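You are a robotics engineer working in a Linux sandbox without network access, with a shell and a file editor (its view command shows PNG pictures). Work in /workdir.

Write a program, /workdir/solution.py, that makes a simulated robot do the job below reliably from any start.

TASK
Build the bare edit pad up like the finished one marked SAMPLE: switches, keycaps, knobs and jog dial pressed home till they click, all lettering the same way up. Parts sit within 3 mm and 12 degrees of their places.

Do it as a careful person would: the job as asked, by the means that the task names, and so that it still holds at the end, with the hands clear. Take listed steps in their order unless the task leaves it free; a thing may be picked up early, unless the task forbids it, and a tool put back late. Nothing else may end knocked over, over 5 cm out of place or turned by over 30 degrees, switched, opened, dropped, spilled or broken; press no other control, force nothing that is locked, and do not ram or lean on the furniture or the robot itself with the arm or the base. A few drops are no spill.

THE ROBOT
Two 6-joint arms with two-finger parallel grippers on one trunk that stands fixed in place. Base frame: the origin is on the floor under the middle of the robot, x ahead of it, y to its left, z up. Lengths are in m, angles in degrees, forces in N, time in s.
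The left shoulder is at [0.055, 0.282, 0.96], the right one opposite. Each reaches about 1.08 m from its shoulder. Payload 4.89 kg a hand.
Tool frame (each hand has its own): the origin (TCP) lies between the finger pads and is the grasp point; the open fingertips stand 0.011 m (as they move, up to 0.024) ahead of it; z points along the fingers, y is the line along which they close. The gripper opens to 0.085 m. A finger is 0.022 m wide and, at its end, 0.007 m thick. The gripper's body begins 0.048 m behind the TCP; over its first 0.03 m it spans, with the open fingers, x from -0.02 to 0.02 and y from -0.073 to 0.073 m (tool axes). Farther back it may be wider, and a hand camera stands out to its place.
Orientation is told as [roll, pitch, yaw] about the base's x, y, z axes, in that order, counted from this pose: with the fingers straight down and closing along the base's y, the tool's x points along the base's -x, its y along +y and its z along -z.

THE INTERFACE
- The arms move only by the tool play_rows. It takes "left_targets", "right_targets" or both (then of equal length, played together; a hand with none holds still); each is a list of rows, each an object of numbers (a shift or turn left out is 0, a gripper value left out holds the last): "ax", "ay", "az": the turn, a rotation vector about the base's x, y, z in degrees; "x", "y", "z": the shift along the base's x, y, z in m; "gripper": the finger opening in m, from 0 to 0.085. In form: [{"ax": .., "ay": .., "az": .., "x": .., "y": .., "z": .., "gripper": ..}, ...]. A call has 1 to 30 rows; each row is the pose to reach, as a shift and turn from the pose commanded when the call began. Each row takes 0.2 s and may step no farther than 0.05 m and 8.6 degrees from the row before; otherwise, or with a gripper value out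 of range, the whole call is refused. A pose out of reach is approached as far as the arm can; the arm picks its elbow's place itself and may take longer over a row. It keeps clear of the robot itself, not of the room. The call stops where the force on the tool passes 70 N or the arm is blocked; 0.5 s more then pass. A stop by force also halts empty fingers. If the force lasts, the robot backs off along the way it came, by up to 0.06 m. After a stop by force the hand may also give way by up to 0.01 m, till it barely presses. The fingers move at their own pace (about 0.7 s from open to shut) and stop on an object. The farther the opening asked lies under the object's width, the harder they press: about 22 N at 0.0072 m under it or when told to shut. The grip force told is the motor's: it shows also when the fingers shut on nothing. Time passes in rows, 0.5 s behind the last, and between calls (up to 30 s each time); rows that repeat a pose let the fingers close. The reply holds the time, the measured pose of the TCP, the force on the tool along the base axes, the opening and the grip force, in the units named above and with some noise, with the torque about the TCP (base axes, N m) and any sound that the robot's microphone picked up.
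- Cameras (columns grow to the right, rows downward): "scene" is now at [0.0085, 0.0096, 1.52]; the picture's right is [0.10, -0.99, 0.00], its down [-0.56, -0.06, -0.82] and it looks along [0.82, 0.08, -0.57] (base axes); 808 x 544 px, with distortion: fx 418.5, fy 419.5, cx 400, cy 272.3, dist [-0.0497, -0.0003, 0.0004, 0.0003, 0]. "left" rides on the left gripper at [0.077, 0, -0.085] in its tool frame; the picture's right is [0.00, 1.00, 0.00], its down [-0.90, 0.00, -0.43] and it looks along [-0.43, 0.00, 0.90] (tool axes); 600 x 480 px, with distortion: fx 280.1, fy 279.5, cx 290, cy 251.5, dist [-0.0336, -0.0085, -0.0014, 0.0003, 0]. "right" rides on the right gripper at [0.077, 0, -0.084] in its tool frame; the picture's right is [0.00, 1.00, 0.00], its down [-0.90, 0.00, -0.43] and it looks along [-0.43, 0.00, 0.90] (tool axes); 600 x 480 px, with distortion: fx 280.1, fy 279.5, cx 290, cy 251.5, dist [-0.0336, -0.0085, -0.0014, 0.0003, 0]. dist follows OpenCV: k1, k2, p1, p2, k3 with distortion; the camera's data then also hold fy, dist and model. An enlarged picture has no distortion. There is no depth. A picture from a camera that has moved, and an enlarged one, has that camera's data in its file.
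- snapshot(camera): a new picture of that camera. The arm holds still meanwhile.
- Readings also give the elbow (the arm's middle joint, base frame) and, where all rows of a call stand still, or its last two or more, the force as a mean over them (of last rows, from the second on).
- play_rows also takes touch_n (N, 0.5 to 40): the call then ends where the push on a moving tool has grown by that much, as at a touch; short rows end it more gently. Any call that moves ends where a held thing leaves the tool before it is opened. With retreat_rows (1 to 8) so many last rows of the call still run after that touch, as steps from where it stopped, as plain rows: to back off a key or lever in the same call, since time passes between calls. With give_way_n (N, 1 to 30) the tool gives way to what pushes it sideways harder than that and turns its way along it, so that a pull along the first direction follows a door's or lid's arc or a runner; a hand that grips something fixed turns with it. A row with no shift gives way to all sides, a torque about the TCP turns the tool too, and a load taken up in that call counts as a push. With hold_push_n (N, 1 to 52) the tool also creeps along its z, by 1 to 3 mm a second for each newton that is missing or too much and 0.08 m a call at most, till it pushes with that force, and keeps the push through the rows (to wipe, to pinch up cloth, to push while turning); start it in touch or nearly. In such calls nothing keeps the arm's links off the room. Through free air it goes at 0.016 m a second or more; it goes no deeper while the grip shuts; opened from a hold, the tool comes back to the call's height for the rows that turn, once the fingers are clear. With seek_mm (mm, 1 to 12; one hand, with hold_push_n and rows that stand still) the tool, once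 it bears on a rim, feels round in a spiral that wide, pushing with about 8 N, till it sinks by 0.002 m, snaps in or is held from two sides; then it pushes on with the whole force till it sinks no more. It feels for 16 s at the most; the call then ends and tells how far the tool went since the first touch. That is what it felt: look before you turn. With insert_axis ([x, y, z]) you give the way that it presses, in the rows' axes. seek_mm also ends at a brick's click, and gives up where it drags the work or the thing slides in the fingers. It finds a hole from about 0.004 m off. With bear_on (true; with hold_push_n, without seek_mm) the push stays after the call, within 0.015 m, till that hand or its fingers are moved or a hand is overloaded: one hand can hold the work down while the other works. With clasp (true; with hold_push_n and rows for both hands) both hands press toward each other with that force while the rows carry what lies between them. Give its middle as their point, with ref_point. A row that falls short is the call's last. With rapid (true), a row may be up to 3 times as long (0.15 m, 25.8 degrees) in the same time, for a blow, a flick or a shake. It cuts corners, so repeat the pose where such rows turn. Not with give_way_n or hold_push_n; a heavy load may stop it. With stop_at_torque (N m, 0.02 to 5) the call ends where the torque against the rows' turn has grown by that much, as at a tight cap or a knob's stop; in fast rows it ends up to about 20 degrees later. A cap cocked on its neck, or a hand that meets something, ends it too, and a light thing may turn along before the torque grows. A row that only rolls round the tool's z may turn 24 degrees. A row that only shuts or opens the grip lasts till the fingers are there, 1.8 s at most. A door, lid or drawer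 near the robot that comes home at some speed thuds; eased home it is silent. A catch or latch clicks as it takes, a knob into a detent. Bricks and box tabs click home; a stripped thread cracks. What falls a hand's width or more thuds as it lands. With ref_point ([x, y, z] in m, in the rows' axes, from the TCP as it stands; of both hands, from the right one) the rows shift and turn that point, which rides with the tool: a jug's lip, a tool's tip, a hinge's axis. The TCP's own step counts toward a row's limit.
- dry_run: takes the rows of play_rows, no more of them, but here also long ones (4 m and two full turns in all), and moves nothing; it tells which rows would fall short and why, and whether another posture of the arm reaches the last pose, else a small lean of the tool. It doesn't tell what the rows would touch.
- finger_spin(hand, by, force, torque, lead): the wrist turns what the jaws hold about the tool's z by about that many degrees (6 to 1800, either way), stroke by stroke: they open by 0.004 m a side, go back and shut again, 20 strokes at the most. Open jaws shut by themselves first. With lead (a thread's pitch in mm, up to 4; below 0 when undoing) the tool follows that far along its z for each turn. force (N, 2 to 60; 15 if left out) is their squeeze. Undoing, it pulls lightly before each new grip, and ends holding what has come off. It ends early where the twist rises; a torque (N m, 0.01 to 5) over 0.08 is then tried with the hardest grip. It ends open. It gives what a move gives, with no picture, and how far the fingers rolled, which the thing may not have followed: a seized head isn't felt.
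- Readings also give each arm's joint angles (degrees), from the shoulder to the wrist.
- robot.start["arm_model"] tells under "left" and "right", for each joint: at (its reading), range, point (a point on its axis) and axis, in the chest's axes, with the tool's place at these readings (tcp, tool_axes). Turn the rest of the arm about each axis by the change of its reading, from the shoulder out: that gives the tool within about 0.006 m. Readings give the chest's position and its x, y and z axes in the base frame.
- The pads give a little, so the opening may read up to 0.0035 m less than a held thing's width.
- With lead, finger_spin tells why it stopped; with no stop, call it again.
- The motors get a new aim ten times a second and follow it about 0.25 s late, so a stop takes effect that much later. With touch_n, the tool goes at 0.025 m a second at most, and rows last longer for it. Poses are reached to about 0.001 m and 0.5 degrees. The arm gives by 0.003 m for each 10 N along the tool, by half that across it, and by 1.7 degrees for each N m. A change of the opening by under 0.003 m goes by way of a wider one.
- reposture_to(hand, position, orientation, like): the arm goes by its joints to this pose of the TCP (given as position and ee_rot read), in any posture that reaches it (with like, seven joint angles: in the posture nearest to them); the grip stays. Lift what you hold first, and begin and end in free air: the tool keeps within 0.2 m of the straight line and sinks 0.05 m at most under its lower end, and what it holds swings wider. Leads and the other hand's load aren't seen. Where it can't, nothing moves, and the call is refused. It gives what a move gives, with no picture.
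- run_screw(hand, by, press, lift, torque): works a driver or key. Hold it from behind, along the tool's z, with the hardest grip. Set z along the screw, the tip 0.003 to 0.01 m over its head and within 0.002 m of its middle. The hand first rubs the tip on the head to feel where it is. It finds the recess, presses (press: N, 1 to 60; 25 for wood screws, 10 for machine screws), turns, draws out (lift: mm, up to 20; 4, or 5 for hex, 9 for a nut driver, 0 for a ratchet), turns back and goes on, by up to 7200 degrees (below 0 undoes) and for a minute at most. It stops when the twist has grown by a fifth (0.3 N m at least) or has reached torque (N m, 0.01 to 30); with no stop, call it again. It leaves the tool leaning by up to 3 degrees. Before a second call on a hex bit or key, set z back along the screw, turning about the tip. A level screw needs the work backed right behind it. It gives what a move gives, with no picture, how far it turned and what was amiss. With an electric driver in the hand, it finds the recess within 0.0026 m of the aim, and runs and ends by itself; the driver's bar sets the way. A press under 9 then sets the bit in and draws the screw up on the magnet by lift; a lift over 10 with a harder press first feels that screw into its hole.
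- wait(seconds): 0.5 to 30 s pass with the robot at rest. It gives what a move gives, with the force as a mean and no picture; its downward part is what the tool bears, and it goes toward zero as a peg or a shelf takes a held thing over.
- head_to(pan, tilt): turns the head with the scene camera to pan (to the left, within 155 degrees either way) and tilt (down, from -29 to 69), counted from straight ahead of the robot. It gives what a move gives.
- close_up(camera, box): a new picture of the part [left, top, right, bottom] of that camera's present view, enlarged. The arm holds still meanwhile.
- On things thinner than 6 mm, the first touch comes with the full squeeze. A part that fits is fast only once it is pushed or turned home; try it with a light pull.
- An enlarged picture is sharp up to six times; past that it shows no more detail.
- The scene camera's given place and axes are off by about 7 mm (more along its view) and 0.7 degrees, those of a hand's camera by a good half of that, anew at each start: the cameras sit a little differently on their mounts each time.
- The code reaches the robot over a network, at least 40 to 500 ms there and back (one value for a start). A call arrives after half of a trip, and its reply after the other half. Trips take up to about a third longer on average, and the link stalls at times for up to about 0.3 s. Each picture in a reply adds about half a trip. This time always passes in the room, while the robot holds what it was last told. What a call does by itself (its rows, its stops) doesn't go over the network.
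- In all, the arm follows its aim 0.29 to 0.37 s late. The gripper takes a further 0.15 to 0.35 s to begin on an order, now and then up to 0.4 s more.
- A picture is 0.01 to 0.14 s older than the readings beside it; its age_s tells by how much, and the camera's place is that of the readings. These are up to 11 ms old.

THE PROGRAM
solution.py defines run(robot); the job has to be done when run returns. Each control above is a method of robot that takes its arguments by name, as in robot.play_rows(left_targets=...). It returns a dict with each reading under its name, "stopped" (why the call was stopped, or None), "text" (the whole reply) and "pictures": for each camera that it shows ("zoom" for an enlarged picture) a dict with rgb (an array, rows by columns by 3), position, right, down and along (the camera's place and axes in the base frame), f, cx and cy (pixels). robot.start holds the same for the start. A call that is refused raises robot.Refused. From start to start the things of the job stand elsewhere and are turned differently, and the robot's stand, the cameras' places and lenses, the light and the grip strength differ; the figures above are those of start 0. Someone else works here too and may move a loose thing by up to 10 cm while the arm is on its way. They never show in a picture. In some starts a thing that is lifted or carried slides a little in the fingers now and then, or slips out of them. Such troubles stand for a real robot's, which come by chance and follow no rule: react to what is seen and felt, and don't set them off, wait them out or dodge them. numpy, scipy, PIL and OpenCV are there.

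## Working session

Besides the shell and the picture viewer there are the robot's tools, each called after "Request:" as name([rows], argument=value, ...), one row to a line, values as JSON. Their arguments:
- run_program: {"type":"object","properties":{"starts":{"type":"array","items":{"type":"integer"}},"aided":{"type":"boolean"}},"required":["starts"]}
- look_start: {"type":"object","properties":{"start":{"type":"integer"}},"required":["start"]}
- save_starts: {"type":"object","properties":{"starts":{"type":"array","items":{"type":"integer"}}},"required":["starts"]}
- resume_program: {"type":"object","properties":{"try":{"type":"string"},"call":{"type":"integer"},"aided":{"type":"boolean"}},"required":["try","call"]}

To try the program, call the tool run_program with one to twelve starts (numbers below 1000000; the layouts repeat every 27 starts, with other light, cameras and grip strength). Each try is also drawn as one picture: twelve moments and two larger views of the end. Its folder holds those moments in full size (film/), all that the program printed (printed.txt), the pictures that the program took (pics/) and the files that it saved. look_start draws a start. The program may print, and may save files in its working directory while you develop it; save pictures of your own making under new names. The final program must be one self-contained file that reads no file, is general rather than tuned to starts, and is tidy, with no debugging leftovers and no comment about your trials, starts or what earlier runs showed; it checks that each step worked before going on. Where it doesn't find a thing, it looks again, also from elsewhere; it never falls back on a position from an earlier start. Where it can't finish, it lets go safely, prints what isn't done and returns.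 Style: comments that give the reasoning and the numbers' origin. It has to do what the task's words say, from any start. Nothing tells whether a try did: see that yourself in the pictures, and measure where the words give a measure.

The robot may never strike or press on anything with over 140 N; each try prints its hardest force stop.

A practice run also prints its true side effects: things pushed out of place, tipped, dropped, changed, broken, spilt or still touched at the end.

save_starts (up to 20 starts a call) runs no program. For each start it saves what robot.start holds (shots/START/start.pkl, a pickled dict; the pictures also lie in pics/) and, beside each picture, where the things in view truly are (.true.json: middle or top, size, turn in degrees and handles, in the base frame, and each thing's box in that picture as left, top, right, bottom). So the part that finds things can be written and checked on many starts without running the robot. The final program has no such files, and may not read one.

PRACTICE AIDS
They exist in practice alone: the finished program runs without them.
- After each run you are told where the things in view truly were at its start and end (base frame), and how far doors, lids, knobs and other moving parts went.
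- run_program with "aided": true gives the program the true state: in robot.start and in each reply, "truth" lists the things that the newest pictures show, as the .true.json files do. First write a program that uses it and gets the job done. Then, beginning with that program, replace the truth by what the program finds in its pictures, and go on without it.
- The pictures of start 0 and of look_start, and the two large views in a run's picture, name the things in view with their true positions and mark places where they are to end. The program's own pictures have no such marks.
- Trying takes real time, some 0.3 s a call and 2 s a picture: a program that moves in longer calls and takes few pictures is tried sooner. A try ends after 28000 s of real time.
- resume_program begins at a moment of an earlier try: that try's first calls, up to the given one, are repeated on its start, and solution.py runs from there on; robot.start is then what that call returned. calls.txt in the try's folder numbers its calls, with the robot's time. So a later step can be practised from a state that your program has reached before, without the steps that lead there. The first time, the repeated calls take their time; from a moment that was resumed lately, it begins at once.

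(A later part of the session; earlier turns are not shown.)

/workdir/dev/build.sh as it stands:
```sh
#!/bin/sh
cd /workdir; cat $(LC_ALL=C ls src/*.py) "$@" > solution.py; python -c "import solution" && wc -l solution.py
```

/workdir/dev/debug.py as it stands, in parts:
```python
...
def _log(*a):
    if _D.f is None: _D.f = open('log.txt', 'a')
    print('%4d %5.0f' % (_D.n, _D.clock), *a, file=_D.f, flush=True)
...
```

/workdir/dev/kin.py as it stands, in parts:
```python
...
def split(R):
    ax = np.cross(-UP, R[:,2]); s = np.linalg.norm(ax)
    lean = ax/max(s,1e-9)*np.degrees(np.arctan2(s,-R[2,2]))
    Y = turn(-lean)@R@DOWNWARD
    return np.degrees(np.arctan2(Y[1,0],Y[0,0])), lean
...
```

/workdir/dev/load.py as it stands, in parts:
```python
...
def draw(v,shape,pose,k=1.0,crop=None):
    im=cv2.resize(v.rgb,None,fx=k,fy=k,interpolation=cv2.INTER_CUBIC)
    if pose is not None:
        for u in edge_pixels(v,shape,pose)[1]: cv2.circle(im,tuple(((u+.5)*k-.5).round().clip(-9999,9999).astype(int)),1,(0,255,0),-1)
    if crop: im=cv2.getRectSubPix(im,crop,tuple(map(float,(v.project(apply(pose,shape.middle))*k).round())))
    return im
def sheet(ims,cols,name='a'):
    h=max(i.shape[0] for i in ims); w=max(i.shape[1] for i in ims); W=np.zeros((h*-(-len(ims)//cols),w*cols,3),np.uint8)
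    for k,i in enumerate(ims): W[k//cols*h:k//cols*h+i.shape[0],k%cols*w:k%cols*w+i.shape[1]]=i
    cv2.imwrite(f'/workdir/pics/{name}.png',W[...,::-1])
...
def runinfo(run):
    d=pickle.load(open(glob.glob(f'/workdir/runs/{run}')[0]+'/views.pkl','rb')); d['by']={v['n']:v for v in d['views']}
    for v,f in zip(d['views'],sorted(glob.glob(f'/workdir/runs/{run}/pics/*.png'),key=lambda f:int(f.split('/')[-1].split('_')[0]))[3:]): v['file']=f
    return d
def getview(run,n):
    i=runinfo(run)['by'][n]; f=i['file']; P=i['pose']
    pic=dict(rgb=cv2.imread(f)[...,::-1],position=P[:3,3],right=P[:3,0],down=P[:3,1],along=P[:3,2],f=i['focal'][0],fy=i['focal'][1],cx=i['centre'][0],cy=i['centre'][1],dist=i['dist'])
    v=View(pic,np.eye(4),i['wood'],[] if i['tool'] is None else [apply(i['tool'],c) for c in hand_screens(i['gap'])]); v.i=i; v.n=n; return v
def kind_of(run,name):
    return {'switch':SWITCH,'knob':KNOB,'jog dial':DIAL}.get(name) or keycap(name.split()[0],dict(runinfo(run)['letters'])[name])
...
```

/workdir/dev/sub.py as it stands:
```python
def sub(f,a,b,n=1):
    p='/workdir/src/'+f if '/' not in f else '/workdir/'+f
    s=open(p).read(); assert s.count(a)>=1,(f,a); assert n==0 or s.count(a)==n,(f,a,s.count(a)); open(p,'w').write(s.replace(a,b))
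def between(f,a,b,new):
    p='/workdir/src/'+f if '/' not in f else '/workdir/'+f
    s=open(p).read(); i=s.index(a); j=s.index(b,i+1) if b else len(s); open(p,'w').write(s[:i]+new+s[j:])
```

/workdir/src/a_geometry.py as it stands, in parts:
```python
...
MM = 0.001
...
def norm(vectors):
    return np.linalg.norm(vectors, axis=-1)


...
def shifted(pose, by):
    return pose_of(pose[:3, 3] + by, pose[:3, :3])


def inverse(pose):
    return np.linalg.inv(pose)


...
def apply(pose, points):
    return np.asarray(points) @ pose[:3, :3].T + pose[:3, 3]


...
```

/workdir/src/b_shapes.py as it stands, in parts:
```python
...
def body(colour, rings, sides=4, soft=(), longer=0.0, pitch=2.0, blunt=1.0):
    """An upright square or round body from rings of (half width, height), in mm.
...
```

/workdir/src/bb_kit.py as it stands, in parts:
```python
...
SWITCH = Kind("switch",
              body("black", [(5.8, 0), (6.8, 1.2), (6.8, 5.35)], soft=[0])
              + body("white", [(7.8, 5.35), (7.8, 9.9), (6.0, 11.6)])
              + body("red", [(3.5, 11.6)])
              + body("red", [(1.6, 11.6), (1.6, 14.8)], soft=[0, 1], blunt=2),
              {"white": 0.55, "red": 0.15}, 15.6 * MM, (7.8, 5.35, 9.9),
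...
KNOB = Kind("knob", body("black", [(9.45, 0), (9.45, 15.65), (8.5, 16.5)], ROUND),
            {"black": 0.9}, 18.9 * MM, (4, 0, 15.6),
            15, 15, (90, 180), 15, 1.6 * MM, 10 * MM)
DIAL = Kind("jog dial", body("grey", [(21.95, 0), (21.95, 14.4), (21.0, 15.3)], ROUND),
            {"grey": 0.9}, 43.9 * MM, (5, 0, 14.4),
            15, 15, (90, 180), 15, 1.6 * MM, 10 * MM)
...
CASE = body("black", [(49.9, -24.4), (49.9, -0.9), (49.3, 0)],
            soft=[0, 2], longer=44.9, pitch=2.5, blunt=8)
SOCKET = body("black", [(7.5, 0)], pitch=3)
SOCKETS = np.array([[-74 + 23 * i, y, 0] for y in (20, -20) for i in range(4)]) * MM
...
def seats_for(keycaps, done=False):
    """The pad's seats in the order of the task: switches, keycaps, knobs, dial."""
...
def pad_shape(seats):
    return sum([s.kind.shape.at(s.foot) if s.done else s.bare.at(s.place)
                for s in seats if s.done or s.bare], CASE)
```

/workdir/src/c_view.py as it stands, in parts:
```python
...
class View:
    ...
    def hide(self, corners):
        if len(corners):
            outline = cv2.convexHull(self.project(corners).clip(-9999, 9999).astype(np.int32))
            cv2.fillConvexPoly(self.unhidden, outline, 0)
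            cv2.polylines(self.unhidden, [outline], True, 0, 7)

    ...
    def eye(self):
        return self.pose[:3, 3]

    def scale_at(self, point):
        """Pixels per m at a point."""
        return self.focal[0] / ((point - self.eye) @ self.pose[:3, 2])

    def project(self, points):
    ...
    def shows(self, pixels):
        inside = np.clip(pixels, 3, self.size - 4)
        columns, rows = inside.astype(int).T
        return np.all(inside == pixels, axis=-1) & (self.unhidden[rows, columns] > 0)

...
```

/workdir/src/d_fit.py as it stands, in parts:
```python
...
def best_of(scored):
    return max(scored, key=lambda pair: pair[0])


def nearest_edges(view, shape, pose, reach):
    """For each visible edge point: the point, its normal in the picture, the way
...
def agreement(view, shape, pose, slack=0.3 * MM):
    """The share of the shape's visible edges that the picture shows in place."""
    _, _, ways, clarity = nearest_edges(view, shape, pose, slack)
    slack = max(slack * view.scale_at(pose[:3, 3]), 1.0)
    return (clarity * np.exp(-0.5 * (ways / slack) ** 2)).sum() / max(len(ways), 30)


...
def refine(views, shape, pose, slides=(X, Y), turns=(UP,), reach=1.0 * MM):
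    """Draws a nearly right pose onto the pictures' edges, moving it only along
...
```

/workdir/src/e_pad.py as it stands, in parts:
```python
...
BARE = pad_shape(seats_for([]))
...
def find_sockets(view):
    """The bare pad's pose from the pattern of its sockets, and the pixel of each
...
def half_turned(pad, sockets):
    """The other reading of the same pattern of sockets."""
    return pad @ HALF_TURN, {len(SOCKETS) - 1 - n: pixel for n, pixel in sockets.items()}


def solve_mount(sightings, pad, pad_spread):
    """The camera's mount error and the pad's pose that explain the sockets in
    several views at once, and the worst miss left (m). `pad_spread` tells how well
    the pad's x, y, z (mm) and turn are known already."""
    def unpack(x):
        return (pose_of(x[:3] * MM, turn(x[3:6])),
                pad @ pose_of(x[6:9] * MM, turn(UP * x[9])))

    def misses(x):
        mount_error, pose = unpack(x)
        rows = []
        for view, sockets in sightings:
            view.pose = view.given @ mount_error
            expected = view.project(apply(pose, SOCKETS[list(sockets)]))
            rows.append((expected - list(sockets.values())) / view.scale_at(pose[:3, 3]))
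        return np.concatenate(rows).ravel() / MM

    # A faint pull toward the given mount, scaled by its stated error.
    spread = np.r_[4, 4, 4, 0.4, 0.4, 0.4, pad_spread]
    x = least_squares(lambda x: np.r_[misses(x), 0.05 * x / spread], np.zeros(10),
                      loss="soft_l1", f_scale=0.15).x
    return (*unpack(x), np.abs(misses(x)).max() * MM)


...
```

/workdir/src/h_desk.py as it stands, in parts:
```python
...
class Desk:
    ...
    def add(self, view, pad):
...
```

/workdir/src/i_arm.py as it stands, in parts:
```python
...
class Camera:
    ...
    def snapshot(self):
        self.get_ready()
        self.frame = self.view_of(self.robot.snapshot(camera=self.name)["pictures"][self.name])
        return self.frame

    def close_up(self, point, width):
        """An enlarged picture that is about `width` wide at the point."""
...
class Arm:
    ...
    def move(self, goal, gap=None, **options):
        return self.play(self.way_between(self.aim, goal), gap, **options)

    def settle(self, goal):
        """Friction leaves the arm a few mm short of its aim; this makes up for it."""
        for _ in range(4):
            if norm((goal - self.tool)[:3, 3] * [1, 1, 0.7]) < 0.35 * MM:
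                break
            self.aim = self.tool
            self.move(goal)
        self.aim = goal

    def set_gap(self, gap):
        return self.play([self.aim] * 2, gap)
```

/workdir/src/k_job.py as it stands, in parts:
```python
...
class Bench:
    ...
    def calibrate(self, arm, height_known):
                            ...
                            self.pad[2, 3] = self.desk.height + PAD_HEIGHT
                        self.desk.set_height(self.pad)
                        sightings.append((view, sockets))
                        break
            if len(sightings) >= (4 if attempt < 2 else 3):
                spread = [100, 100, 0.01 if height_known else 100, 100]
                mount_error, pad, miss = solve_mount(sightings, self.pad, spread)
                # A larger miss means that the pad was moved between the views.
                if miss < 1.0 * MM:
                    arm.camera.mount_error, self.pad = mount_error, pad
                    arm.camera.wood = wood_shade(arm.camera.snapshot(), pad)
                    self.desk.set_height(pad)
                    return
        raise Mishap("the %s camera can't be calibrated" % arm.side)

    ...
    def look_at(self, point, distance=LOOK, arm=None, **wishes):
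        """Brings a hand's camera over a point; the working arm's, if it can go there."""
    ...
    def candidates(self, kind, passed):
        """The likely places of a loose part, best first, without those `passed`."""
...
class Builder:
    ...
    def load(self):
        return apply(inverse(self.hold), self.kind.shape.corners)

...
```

View /workdir/pics/a.png

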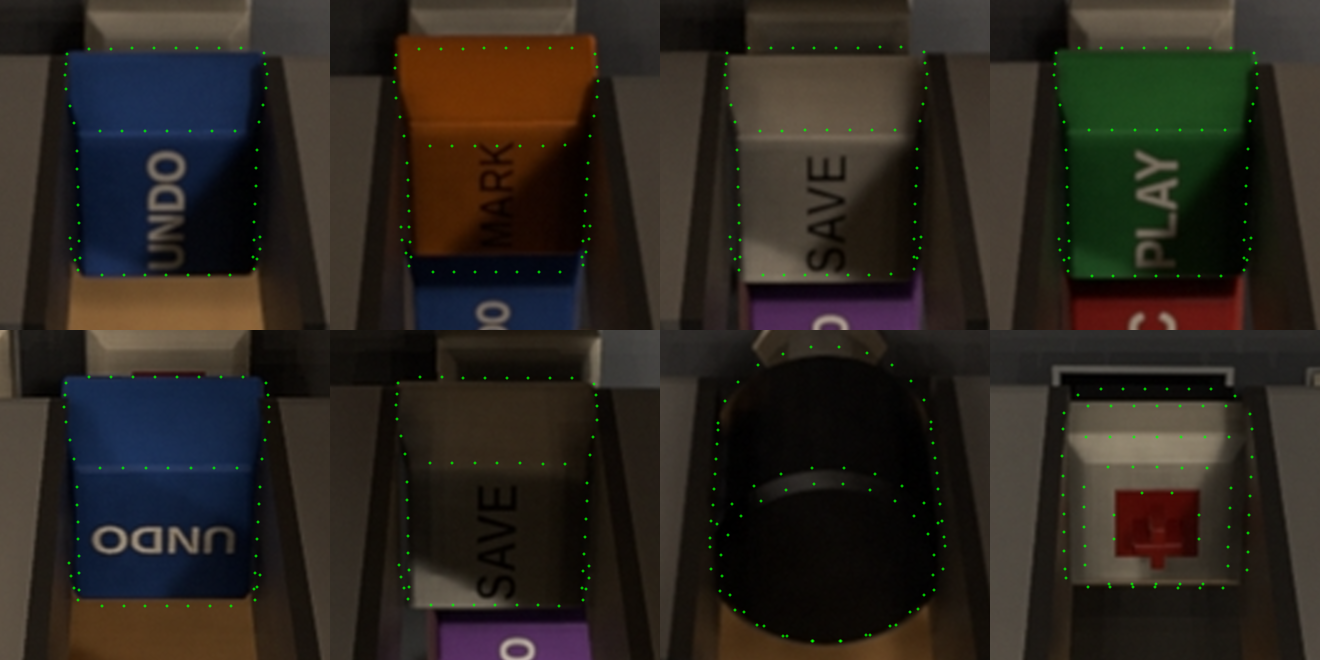

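```bash
cd /workdir && wc runs/00[5-7]*/printed.txt; cut -c1-150 runs/006_start0/printed.txt | head -60; python - <<'E'
import re,glob,numpy as np
np.set_printoptions(precision=2,suppress=True)
A=[];P=[]
for f in glob.glob('runs/011*/log.txt'):
    s=open(f).read()
    for m in re.finditer(r'settle \[(.*?)\] -> \[(.*?)\] (\d)',s): A.append(m[1].split()+m[2].split()+[m[3]])
    for m in re.finditer(r'press (.*?) (True|False) end \[(.*?)\]',s):
        if m[1] in('knob','jog dial'): print(f[5:16],m[1],m[2],m[3])
A=np.array(A,float)
for n in range(5):
    B=A[A[:,6]==n]; print(n,len(B),np.sqrt((B[:,:6]**2).mean(0)), np.percentile(np.hypot(B[:,3],B[:,4]),[50,90,100]))
E
```

```text
   82  1428  6811 runs/005_start0/printed.txt
   49   934  4812 runs/006_start0/printed.txt
   58  1210  6360 runs/007_start0/printed.txt
  189  3572 17983 total
down [-0.1 -0.8  5.4] F [ 0.8 -0.3 -0.2] M [-0.01 -0.01  0.02] gap 0.0298 0.1 t 10.3 
shut [-0.  -0.8  5.4] F [-0.5  0.7  1. ] M [0.02 0.04 0.02] gap 0.0156 21.9 t 11.7 
lift [682.1 230.2 880.7] F [-0.1 -0.1  0.2] M [-0.01  0.04  0.01] gap 0.0156 21.9 t 12.9 
{'name': 'bare edit pad', 'centre': [0.795, 0.15, 0.798], 'size': [0.19, 0.1, 0.036], 'yaw': -90.0, 'tilt': 0, 'foot_top_z': [0.78, 0.816]}
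hover [-0.5 -0.   9. ] F [0.7 0.1 0.8] M [-0.02  0.01  0.  ] gap 0.0156 22.2 t 22.4 
 push 7.6 [-0.3  0.1  7.3] F [0.2 0.7 0.1] M [ 0.   -0.04 -0.02] gap 0.0156 22.0 t 23.7 
 push 6.1 [-0.4 -0.   6. ] F [ 0.8 -0.6  0.7] M [-0.01  0.   -0.02] gap 0.0156 21.5 t 24.7 
 push 4.6 [-0.3 -1.   3.9] F [ 0.5  0.2 -0.3] M [0.03 0.03 0.03] gap 0.0156 21.6 t 25.8 
 push 3.1 [-0.5 -0.1  3.2] F [-0.3  0.   0.3] M [ 0.04 -0.03 -0.03] gap 0.0156 21.7 t 26.8 
 push 1.6 [-0.3 -0.3  2.2] F [0.1 3.4 0.2] M [0.09 0.01 0.01] gap 0.0156 21.9 t 27.9 
 push 0.1 [-0.4  0.2  0.6] F [-0.6  3.3  3.1] M [ 0.05  0.05 -0.03] gap 0.0156 22.1 t 28.9 heard: snap
 push -1.4 [-0.4  0.2  0.6] F [-1.2  1.7  4.5] M [ 0.04  0.05 -0.01] gap 0.0156 21.9 t 29.9 
 push -2.9 [-0.4  0.2  0.6] F [-2.1  1.5  8.3] M [ 0.02  0.06 -0.01] gap 0.0156 21.3 t 31.0 
 push -4.4 [-0.4  0.2  0.6] F [-3.1  1.9  9.8] M [0.   0.09 0.  ] gap 0.0156 22.1 t 32.1 
 push -5.9 [-0.4  0.2  0.6] F [-3.1  1.9 14.2] M [0.02 0.12 0.02] gap 0.0156 22.0 t 33.2 
 push -7.4 [-0.4  0.1  0.6] F [-5.3  3.5 17.1] M [0.08 0.11 0.03] gap 0.0156 22.1 t 34.2 
 push -8.9 [-0.4  0.2  0.6] F [-5.2  2.7 19.1] M [0.02 0.11 0.  ] gap 0.0156 22.1 t 35.2 
 push -10.4 [-0.3  0.2  0.4] F [-7.3  2.3 21.5] M [0.04 0.08 0.  ] gap 0.0156 21.7 t 36.3 
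 push -11.9 [-0.3  0.2  0.1] F [-6.4  2.8 25.7] M [0.09 0.2  0.03] gap 0.0156 21.8 t 37.4 
 push -13.4 [-0.1  0.1 -0. ] F [-7.8  6.3 28.5] M [ 0.14  0.24 -0.03] gap 0.0156 21.5 t 38.4 
 push -14.9 [-0.1  0.1 -0. ] F [-7.6  2.1 30.7] M [0.17 0.31 0.04] gap 0.0156 21.3 t 39.5 
open [-0.1  0.1 -0. ] F [-0.3  0.5  0. ] M [-0.02 -0.01 -0.03] gap 0.0257 0.0 t 42.0 
    {'name': 'bare edit pad', 'centre': [0.795, 0.15, 0.798], 'size': [0.19, 0.1, 0.036], 'yaw': -90.0, 'tilt': 0, 'foot_top_z': [0.78, 0.816]}
    {'name': 'key switch', 'centre': [0.775, 0.224, 0.807], 'size': [0.016, 0.016, 0.015], 'yaw': 180.0, 'tilt': 0, 'foot_top_z': [0.799, 0.814]}
down [-0.3  0.   2. ] F [ 0.3  0.  -0.9] M [-0.04  0.01  0.  ] gap 0.0296 0.1 t 49.4 
shut [-0.3  0.   2.3] F [-0.3  0.2  0.2] M [ 0.   -0.01 -0.04] gap 0.0183 21.8 t 50.8 
lift [679.1 134.2 874.6] F [ 0.4  0.3 -0.8] M [-0.02  0.01 -0.01] gap 0.0183 21.6 t 52.0 
{'name': 'bare edit pad', 'centre': [0.795, 0.15, 0.798], 'size': [0.19, 0.1, 0.036], 'yaw': -90.0, 'tilt': 0, 'foot_top_z': [0.78, 0.816]}
hover [ 0.5  0.3 16.7] F [-0.3 -0.4 -0.2] M [ 0.03  0.   -0.02] gap 0.0183 21.4 t 63.9 
 push 16.0 [ 0.4 -0.6 15. ] F [-0.1 -0.1  0.3] M [-0.07  0.   -0.01] gap 0.0183 22.0 t 65.2 
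 push 14.5 [-0.6 -0.2 13.7] F [ 0.7 -0.3  0.2] M [0.02 0.   0.02] gap 0.0183 21.5 t 66.3 
 push 13.0 [-0.5 -0.5 11.9] F [ 0.4 -0.4  0.2] M [-0.02 -0.03  0.02] gap 0.0183 21.9 t 67.3 
 push 11.5 [ 0.5 -0.6 10.4] F [ 0.3 -1.  -0.5] M [-0.06 -0.01 -0.03] gap 0.0183 21.8 t 68.3 
 push 10.0 [ 0.4 -0.7 10.1] F [0.7 1.1 1.9] M [-0.01 -0.03  0.02] gap 0.0183 21.7 t 69.4 
 push 8.5 [ 0.1 -0.6  9.2] F [-0.4 -2.2  5.3] M [-0.02  0.02  0.04] gap 0.0176 21.8 t 70.6 heard: snap
 push 7.0 [-0.  -0.6  9.2] F [ 2.5 -2.2  5.2] M [-0.06 -0.03  0.01] gap 0.0176 21.6 t 71.7 
 push 5.5 [-0.  -0.6  9.1] F [ 1.1 -2.2  9.1] M [0.   0.01 0.02] gap 0.0176 22.2 t 72.7 
 push 4.0 [-0.  -0.6  9.1] F [ 1.  -2.7 12. ] M [-0.01  0.01  0.02] gap 0.0176 21.3 t 73.8 
 push 2.5 [ 0.1 -0.7  9.1] F [-3.6  0.2 16.6] M [0.02 0.14 0.  ] gap 0.0176 21.4 t 74.9 
 push 1.0 [ 0.1 -0.6  9.1] F [-4.8 -1.5 19.4] M [-0.01  0.14  0.03] gap 0.0176 22.5 t 75.9 
 push -0.5 [ 0.1 -0.6  9.1] F [-4.6 -0.9 22. ] M [-0.04  0.17  0.  ] gap 0.0176 21.5 t 77.0 
 push -2.0 [ 0.1 -0.6  9.1] F [-4.8 -1.1 24.1] M [-0.06  0.2   0.02] gap 0.0176 21.9 t 78.0 
 push -3.5 [ 0.2 -0.7  9. ] F [-7.5 -1.5 28.1] M [0.01 0.23 0.04] gap 0.0176 21.6 t 79.0 
 push -5.0 [ 0.3 -0.6  9. ] F [-8.2 -1.1 30. ] M [0.   0.18 0.01] gap 0.0176 21.8 t 80.0 
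 push -6.5 [ 0.3 -0.5  8.9] F [-6.9 -2.2 32.5] M [-0.04  0.19  0.02] gap 0.0176 22.0 t 81.1 
open [ 0.3 -0.4  8.9] F [ 0.4 -0.1  0.4] M [-0.04  0.   -0.02] gap 0.026 0.1 t 83.6 
    {'name': 'bare edit pad', 'centre': [0.795, 0.15, 0.798], 'size': [0.19, 0.1, 0.036], 'yaw': -90.0, 'tilt': 0, 'foot_top_z': [0.78, 0.816]}
    {'name': 'rec keycap', 'centre': [0.775, 0.224, 0.817], 'size': [0.018, 0.018, 0.012], 'yaw': -90.0, 'tilt': 0, 'foot_top_z': [0.811, 0.822]}
    {'name': 'key switch', 'centre': [0.775, 0.224, 0.807], 'size': [0.016, 0.016, 0.015], 'yaw': 180.0, 'tilt': 0, 'foot_top_z': [0.799, 0.814]}
011_start58 knob True 0.  0.4 0. 
011_start54 knob True 0.4 0.7 0. 
011_start54 jog dial False 0.  0.4 9.1
011_start54 jog dial False  0.4  0.8 10.1
011_start54 jog dial False -0.2  0.2 10. 
011_start54 jog dial True  0.  -0.8  0.2
011_start59 knob True  0.5 -0.  -0.2
011_start59 knob True -0.1  0.5 -0.4
011_start59 jog dial True -0.4 -0.   0. 
011_start55 knob True -0.3  0.   0. 
011_start55 knob True 0.1 0.  0. 
011_start55 jog dial True 0.  0.1 0.2
0 15 [0.16 0.16 0.22 0.16 0.16 0.22] [0.22 0.32 0.36]
1 38 [0.62 0.96 0.72 0.19 0.14 0.2 ] [0.22 0.32 0.36]
2 29 [0.75 0.88 1.17 0.16 0.16 0.22] [0.22 0.32 0.36]
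3 24 [0.77 0.63 0.84 0.13 0.15 0.25] [0.22 0.27 0.32]
4 271 [0.72 0.94 0.84 0.45 0.45 0.55] [0.58 0.91 1.34]
```

```bash
cd /workdir && export OMP_NUM_THREADS=1 && grep -h mount runs/011*/log.txt | sed 's/  */ /g'; cat > /tmp/t.py <<'E'
exec(open('dev/load.py').read())
run='011_start54'; I=runinfo(run)
S=[];ims=[]
for i in I['views']:
    if i['name']=='left' and i['n']<60 and not i['dist'].any():
        v=getview(run,i['n']); f=find_sockets(v)
        if f:
            _,(pad,s)=best_of((r[0][:3,0]@i['pad'][:3,0],r) for r in (f,half_turned(*f))); S.append((v,s))
m,p,miss=solve_mount(S,pad,[100]*4)
for v,s in S:
    e=(v.project(apply(p,SOCKETS[list(s)]))-list(s.values()))/v.scale_at(p[:3,3])/MM
    print(v.n,list(s),e.T); ims.append(draw(v,BARE,p))
sheet(ims,2)
E
python /tmp/t.py
```

```text
 29 46 mount 4 [-2.8 -0.8 1.3] [-0.3 0.6 0. ] [795.1 149.7 804.3] yaw -90.1 tilt 0.0 miss 0.98
 30 46 mount 1 [-5.3 -2.6 3.7] [ 0.2 0.4 -0.8] [795.1 149.7 804.3] yaw -90.1 tilt 0.0 miss 0.05
 43 76 mount 4 [-1.4 -2.5 6.7] [-0.1 -0.3 0.7] [794.8 149.6 804.3] yaw -90.4 tilt 0.0 miss 0.07
 29 36 mount 4 [-3.2 -0. -6.7] [-0.3 -0.6 -0.1] [795.1 99.8 803.7] yaw -89.9 tilt 0.0 miss 0.11
 30 36 mount 1 [ 5.6 0.8 -0.4] [0.5 0.5 0.1] [795.1 99.8 803.7] yaw -89.9 tilt 0.0 miss 0.08
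 43 61 mount 4 [-1.7 -2.2 4.3] [0.1 0.4 0.6] [794.9 99.9 803.7] yaw -90.3 tilt 0.0 miss 0.43
 30 33 mount 4 [-2.6 -1.9 1.9] [-0.2 -0.2 -0.2] [845.1 49.8 804.3] yaw -89.9 tilt 0.0 miss 0.16
 31 33 mount 1 [ 2.9 -2.1 6.9] [ 0.4 -1. -0.3] [845.1 49.8 804.3] yaw -89.9 tilt 0.0 miss 0.07
 44 59 mount 4 [-1.7 1.9 1.9] [-0.1 -0.3 -0.1] [845. 49.9 804.3] yaw -89.9 tilt 0.0 miss 0.13
 30 48 mount 4 [-2.1 2. -5.7] [-0.2 0.1 0.2] [844.8 100. 804.9] yaw -90.2 tilt 0.0 miss 0.23
 31 48 mount 1 [-4. 2.2 2.4] [ 1. -0.1 0.1] [844.8 100. 804.9] yaw -90.2 tilt 0.0 miss 0.02
 44 83 mount 4 [-2.4 -0.4 -7.1] [-0.1 0.4 -0.4] [844.9 99.8 804.9] yaw -89.8 tilt 0.0 miss 0.14
20 [7, 6, 5, 4, 3, 2, 1, 0] [[-0.06 -0.01  0.01  0.03 -0.05 -0.02 -0.    0.01]
 [ 0.01  0.01  0.03  0.03 -0.01 -0.01  0.01  0.02]]
23 [0, 1, 2, 3, 4, 5, 6, 7] [[-0.01  0.04  0.03  0.04 -0.93 -0.14 -0.08  0.04]
 [ 0.    0.03 -0.   -0.02  0.98  0.22 -0.02 -0.05]]
26 [7, 6, 5, 4, 3, 2, 1, 0] [[ 0.11  0.11  0.17  0.06  0.07  0.   -0.02 -0.03]
 [ 0.    0.03  0.03  0.07 -0.08 -0.07 -0.04 -0.01]]
29 [0, 1, 2, 3, 4, 5, 6, 7] [[ 0.01 -0.   -0.01 -0.01 -0.02 -0.03 -0.03 -0.03]
 [-0.05 -0.05 -0.05 -0.01 -0.06 -0.06 -0.06 -0.02]]
```

View /workdir/pics/a.png

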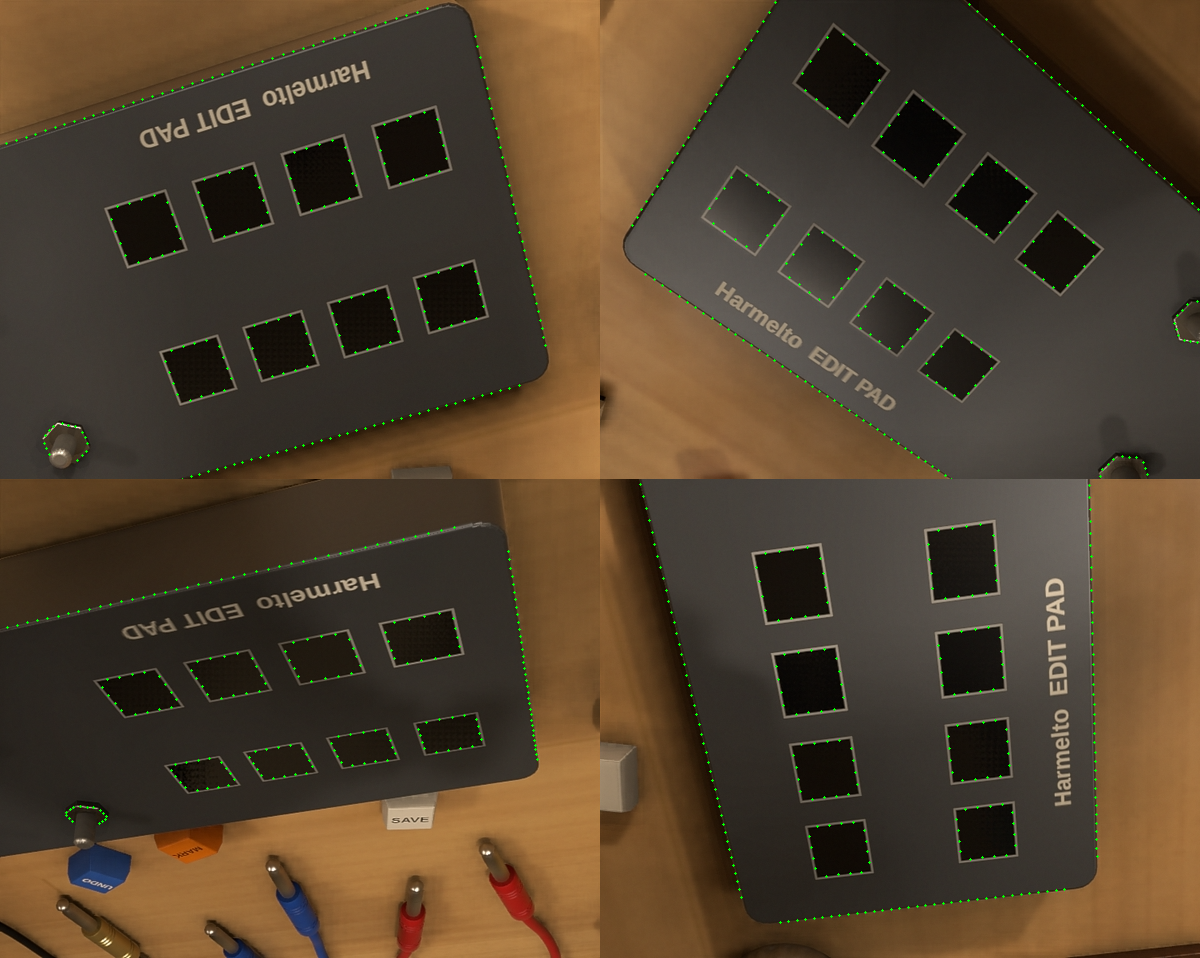

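```bash
cd /workdir && export OMP_NUM_THREADS=1 && grep -h -A4 "picked jog" runs/011*/log.txt | grep -v settle| sed 's/  */ /g' | cut -c1-120; cat > /tmp/t.py <<'E'
exec(open('dev/load.py').read())
ims=[]
for run in ['011_start54','011_start55','011_start59']:
  for name in ['jog dial','knob']:
    n=int(re.findall(r'held %s (\d+)'%name,open(f'runs/{run}/log.txt').read())[-1]); v=getview(run,n)
    seats=seats_for([kind_of(run,k) for k,_ in runinfo(run)['letters']])
    for s,d in zip(seats,v.i['done']): s.done=d
    k=kind_of(run,name); held=v.i['tool']@inverse(v.i['hold']); v.hide(apply(held,k.shape.corners))
    sh=pad_shape(seats); p=refine([v],sh,v.i['pad'],reach=1.5*MM); print(n,(p-v.i['pad'])[:3,3]/MM,agreement(v,sh,p))
    ims.append(cv2.resize(draw(v,sh,p),(500,400),interpolation=cv2.INTER_AREA))
sheet(ims[::2]+ims[1::2],3)
E
python /tmp/t.py
```

```text
1259 1833 picked jog dial gap 44.2
1262 1838 pad 1262 True 0.77 moved [-0. -0.2 0. ] 0.22 cpu 0.6
1265 1843 held jog dial 1265 0.71 xy [ 0.2 -0.3 -0. ] 0.95 free [ 0.3 -0.3 -0.1] 0.1 0.95
1265 1843 pad 1265 True 0.77 moved [0.4 0.2 0. ] 0.29 cpu 0.4
--
1595 1883 picked jog dial gap 43.6
1598 1887 pad 1598 True 0.78 moved [-0.5 -0.4 0. ] 0.02 cpu 0.2
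1601 1890 held jog dial 1601 0.80 xy [ 0.2 -0.1 0. ] 0.91 free [ 0.2 -0.1 -0.2] -0.3 0.92
1601 1890 pad 1601 True 0.79 moved [0.7 0.1 0. ] -0.22 cpu 0.4
--
1018 1627 picked jog dial gap 43.7
1021 1632 pad 1021 True 0.76 moved [-0.2 -0.4 0. ] 0.05 cpu 0.3
1024 1637 held jog dial 1024 0.88 xy [ 0.1 -0. -0. ] 0.90 free [ 0.3 -0. -0.4] 0.0 0.93
1024 1637 pad 1024 True 0.77 moved [0.3 0.5 0. ] 0.37 cpu 0.4
1265 [0.44 0.17 0.  ] 0.769381032553227
1211 [ 0.21 -0.08  0.  ] 0.8982547865435574
1601 [0.66 0.06 0.  ] 0.7942683016262894
1564 [0.3 0.1 0. ] 0.8964119919168129
1024 [0.34 0.52 0.  ] 0.7659076173014874
987 [0.2  0.09 0.  ] 0.8244795852513251
```

View /workdir/pics/a.png

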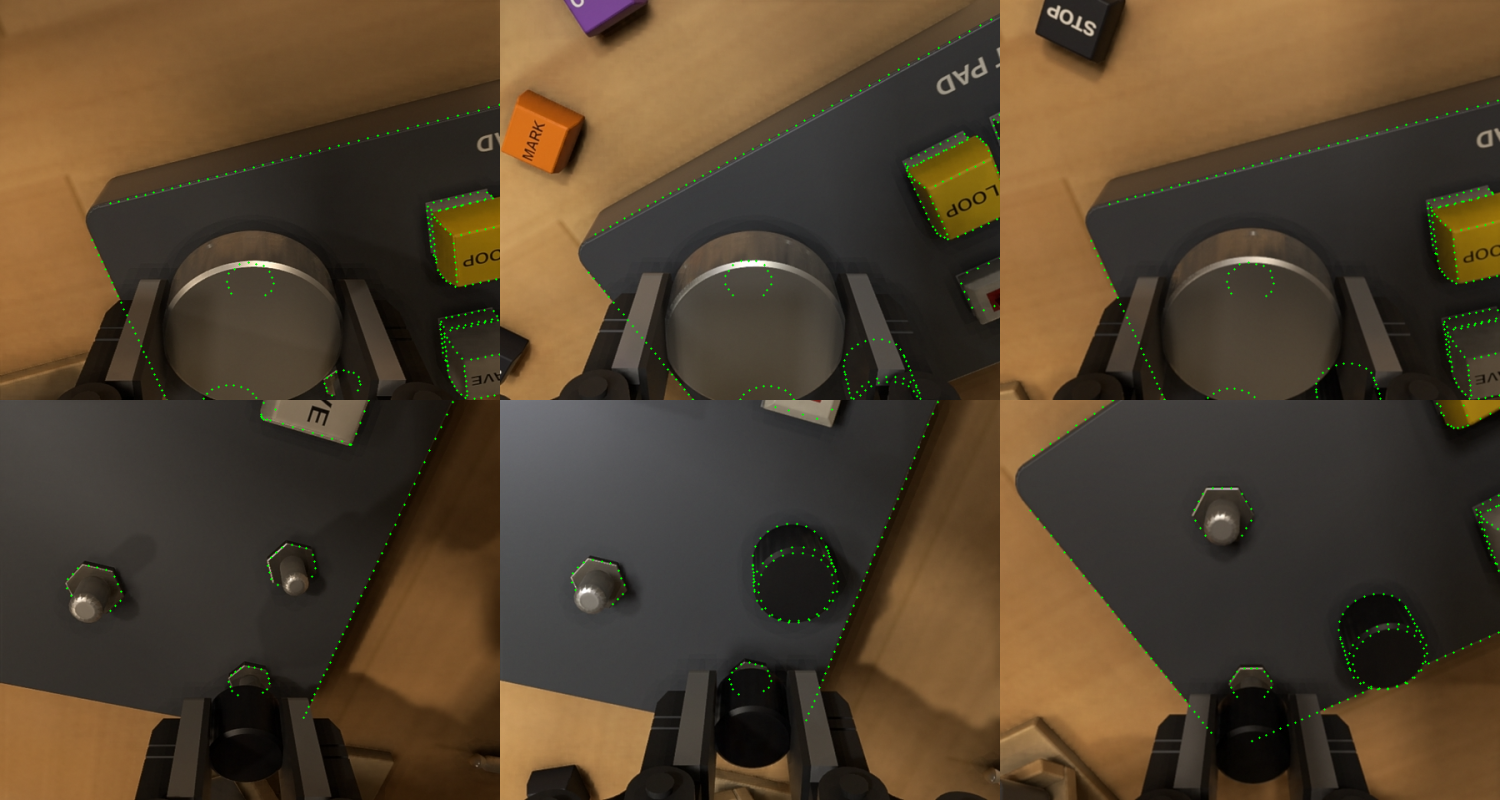

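```bash
cd /workdir && export OMP_NUM_THREADS=1 && cat >> dev/load.py <<'E'
def seats_at(run,v):
    seats=seats_for([kind_of(run,k) for k,_ in runinfo(run)['letters']])
    for s,d in zip(seats,v.i['done']): s.done=d
    return seats
def logtext(run): return open(glob.glob(f'/workdir/runs/{run}/log.txt')[0]).read()
E
cat > /tmp/t.py <<'E'
exec(open('dev/load.py').read())
rows=[]
C=body("black", [(49.6, -24.4), (49.6, -0.4)],soft=[0], longer=44.9, pitch=5, blunt=8)
for run in ['011_start54','011_start55','011_start58','011_start59']:
  for n in map(int,re.findall(r'pad (\d+) True',logtext(run))[:70]):
    v=getview(run,n); seats=seats_at(run,v)
    if v.dist.any() or v.i['kind'] is None: continue
    k=kind_of(run,v.i['kind']); v.hide(apply(v.i['tool']@inverse(v.i['hold']),k.shape.corners))
    sh=pad_shape(seats); sh=replace(sh,edges=sh.edges[len(CASE.edges):])
    p=refine([v],sh,v.i['pad'],reach=1.5*MM)
    if len(nearest_edges(v,sh,p,MM)[0])<70 or agreement(v,sh,p)<.7: continue
    pts,nrm,ways,cl=nearest_edges(v,C,p,.8*MM)
    for q,nn,w,c in zip(pts,nrm,ways,cl):
        ax=0 if abs(q[0])>.094 else 1; out=np.eye(3)[ax]*np.sign(q[ax])
        r=(v.project(apply(p,q+out*MM))-v.project(apply(p,q)))@nn
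        e=apply(inverse(p),v.eye)-q
        rows.append((ax,np.sign(q[ax]),e@out/e[2],w/r,c,sum(v.i['done'])>8))
R=np.array(rows)
for ax in (0,1):
  for sg in (-1,1):
    for lo in np.arange(-1.2,1.2,.3):
      for caps in (0,1):
        B=R[(R[:,0]==ax)&(R[:,1]==sg)&(R[:,2]>lo)&(R[:,2]<lo+.3)&(R[:,5]==caps)]
        if len(B)>15: print(ax,sg,'%.2f'%(lo+.15),caps,len(B),np.percentile(B[:,3],[15,50,85]),'%.2f'%B[:,4].mean())
E
python /tmp/t.py
```

```text
0 -1 -0.45 0 19 [-0.17 -0.07 -0.04] 0.99
0 -1 -0.15 0 45 [0.14 0.23 0.26] 0.99
0 -1 0.15 0 132 [-0.24 -0.06  0.53] 0.98
0 -1 0.15 1 17 [-0.26 -0.15 -0.1 ] 0.99
0 -1 0.45 0 82 [-0.16 -0.01  0.31] 0.89
0 -1 0.75 1 17 [-0.22 -0.09  0.48] 0.87
0 1 -0.75 1 22 [-0.13 -0.06 -0.05] 1.00
0 1 -0.45 1 26 [-0.22 -0.14 -0.02] 1.00
1 -1 -0.75 0 21 [-0.04  0.03  0.09] 0.99
1 -1 -0.75 1 18 [-0.36 -0.02  0.08] 0.99
1 -1 -0.45 0 45 [-0.41 -0.09  0.08] 0.99
1 -1 -0.45 1 27 [-0.05  0.04  0.11] 0.99
1 -1 -0.15 0 160 [0.07 0.16 0.23] 0.99
1 -1 -0.15 1 113 [-0.09  0.15  0.23] 0.99
1 -1 0.15 0 122 [-0.16 -0.07  0.27] 0.99
1 -1 0.45 0 51 [-0.41 -0.2   0.2 ] 0.98
1 -1 0.45 1 65 [-0.39 -0.23  0.03] 0.98
1 1 -0.75 0 33 [-0.41 -0.02  0.19] 0.99
1 1 -0.75 1 36 [-0.35 -0.22  0.09] 0.99
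1 1 -0.45 0 27 [-0.05  0.03  0.14] 0.99
1 1 -0.45 1 63 [-0.03  0.07  0.11] 0.99
1 1 -0.15 0 181 [0.15 0.23 0.29] 0.99
1 1 -0.15 1 73 [0.2  0.29 0.36] 0.99
1 1 0.15 1 26 [-0.41 -0.26  0.01] 0.98
```

```bash
cd /workdir && export OMP_NUM_THREADS=1 && cat > /tmp/e.py <<'E'
exec(open('dev/sub.py').read())
between('bb_kit.py','CASE = ','SOCKET = ','''CASE = body("black", [(49.6, -24.4), (49.6, -0.3)], soft=[0], longer=44.9, pitch=4, blunt=8)
''')
sub('e_pad.py','and the worst miss left (m).','and the miss left (m).')
sub('e_pad.py','''    return (*unpack(x), np.abs(misses(x)).max() * MM)''','''    # Glare may spoil a socket or two; a whole view that doesn't fit still shows.
    return (*unpack(x), np.percentile(np.abs(misses(x)), 92) * MM)''')
sub('k_job.py','miss < 1.0 * MM','miss < 0.5 * MM')
between('i_arm.py','    def settle','    def set_gap','''    def settle(self, goal):
        """Friction leaves the arm a few mm short of its aim; this makes up for it.
        Each move also scatters by some 0.4 mm, which is not worth chasing."""
        for _ in range(3):
            error = (goal - self.tool)[:3, 3]
            if norm(error * [1, 1, 0.7]) < 0.65 * MM:
                break
            self.aim = shifted(goal, -0.7 * error)
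            self.move(goal)
        self.aim = goal

''')
E
python /tmp/e.py; grep -h settle runs/011*/log.txt | sed 's/.*rot//' | tr -d '[]' | python -c "
import sys,numpy as np
A=np.loadtxt(sys.stdin); print(A.std(0),abs(A).max(0))"
cat > dev/xa.py <<'E'

def _build(s):
    b = s.bench; done = []; P = []
    kinds = [(SWITCH, 12)] + [(x.kind, 3) for x in b.seats[8:16]] + [(KNOB, 5), (DIAL, 3)]
    for kind, count in kinds:
        c = b.candidates(kind, [])[:count]
        _log('CAND', kind.name, (np.reshape(c, (-1, 3))[:, :2] / MM).round().astype(int).tolist())
        for p in c:
            if all(norm(p - q) > .014 for q, _ in P): P.append((p, kind))
    for p, kind in sorted(P, key=lambda pk: -pk[0][1]):
        try:
            views = []
            for _ in range(2):
                camera = b.look_at(p, other_eyes=[v.eye for v in views], arm=b.arm if views else None)
                b.desk.add(camera.snapshot(), b.pad)
                views.append(camera.close_up(p, 0.07 + 1.6 * kind.width))
            _log('PLACE', kind.name, [v.n for v in views], p / MM)
        except Mishap: pass
Builder.build = _build
print = lambda *a, **k: 'file' in k and __import__('builtins').print(*a, **k)
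E
dev/build.sh dev/debug.py dev/xa.py
```

```text
[0.20046348 0.20983696 0.20392376] [0.5 0.6 0.5]
1784 solution.py
```

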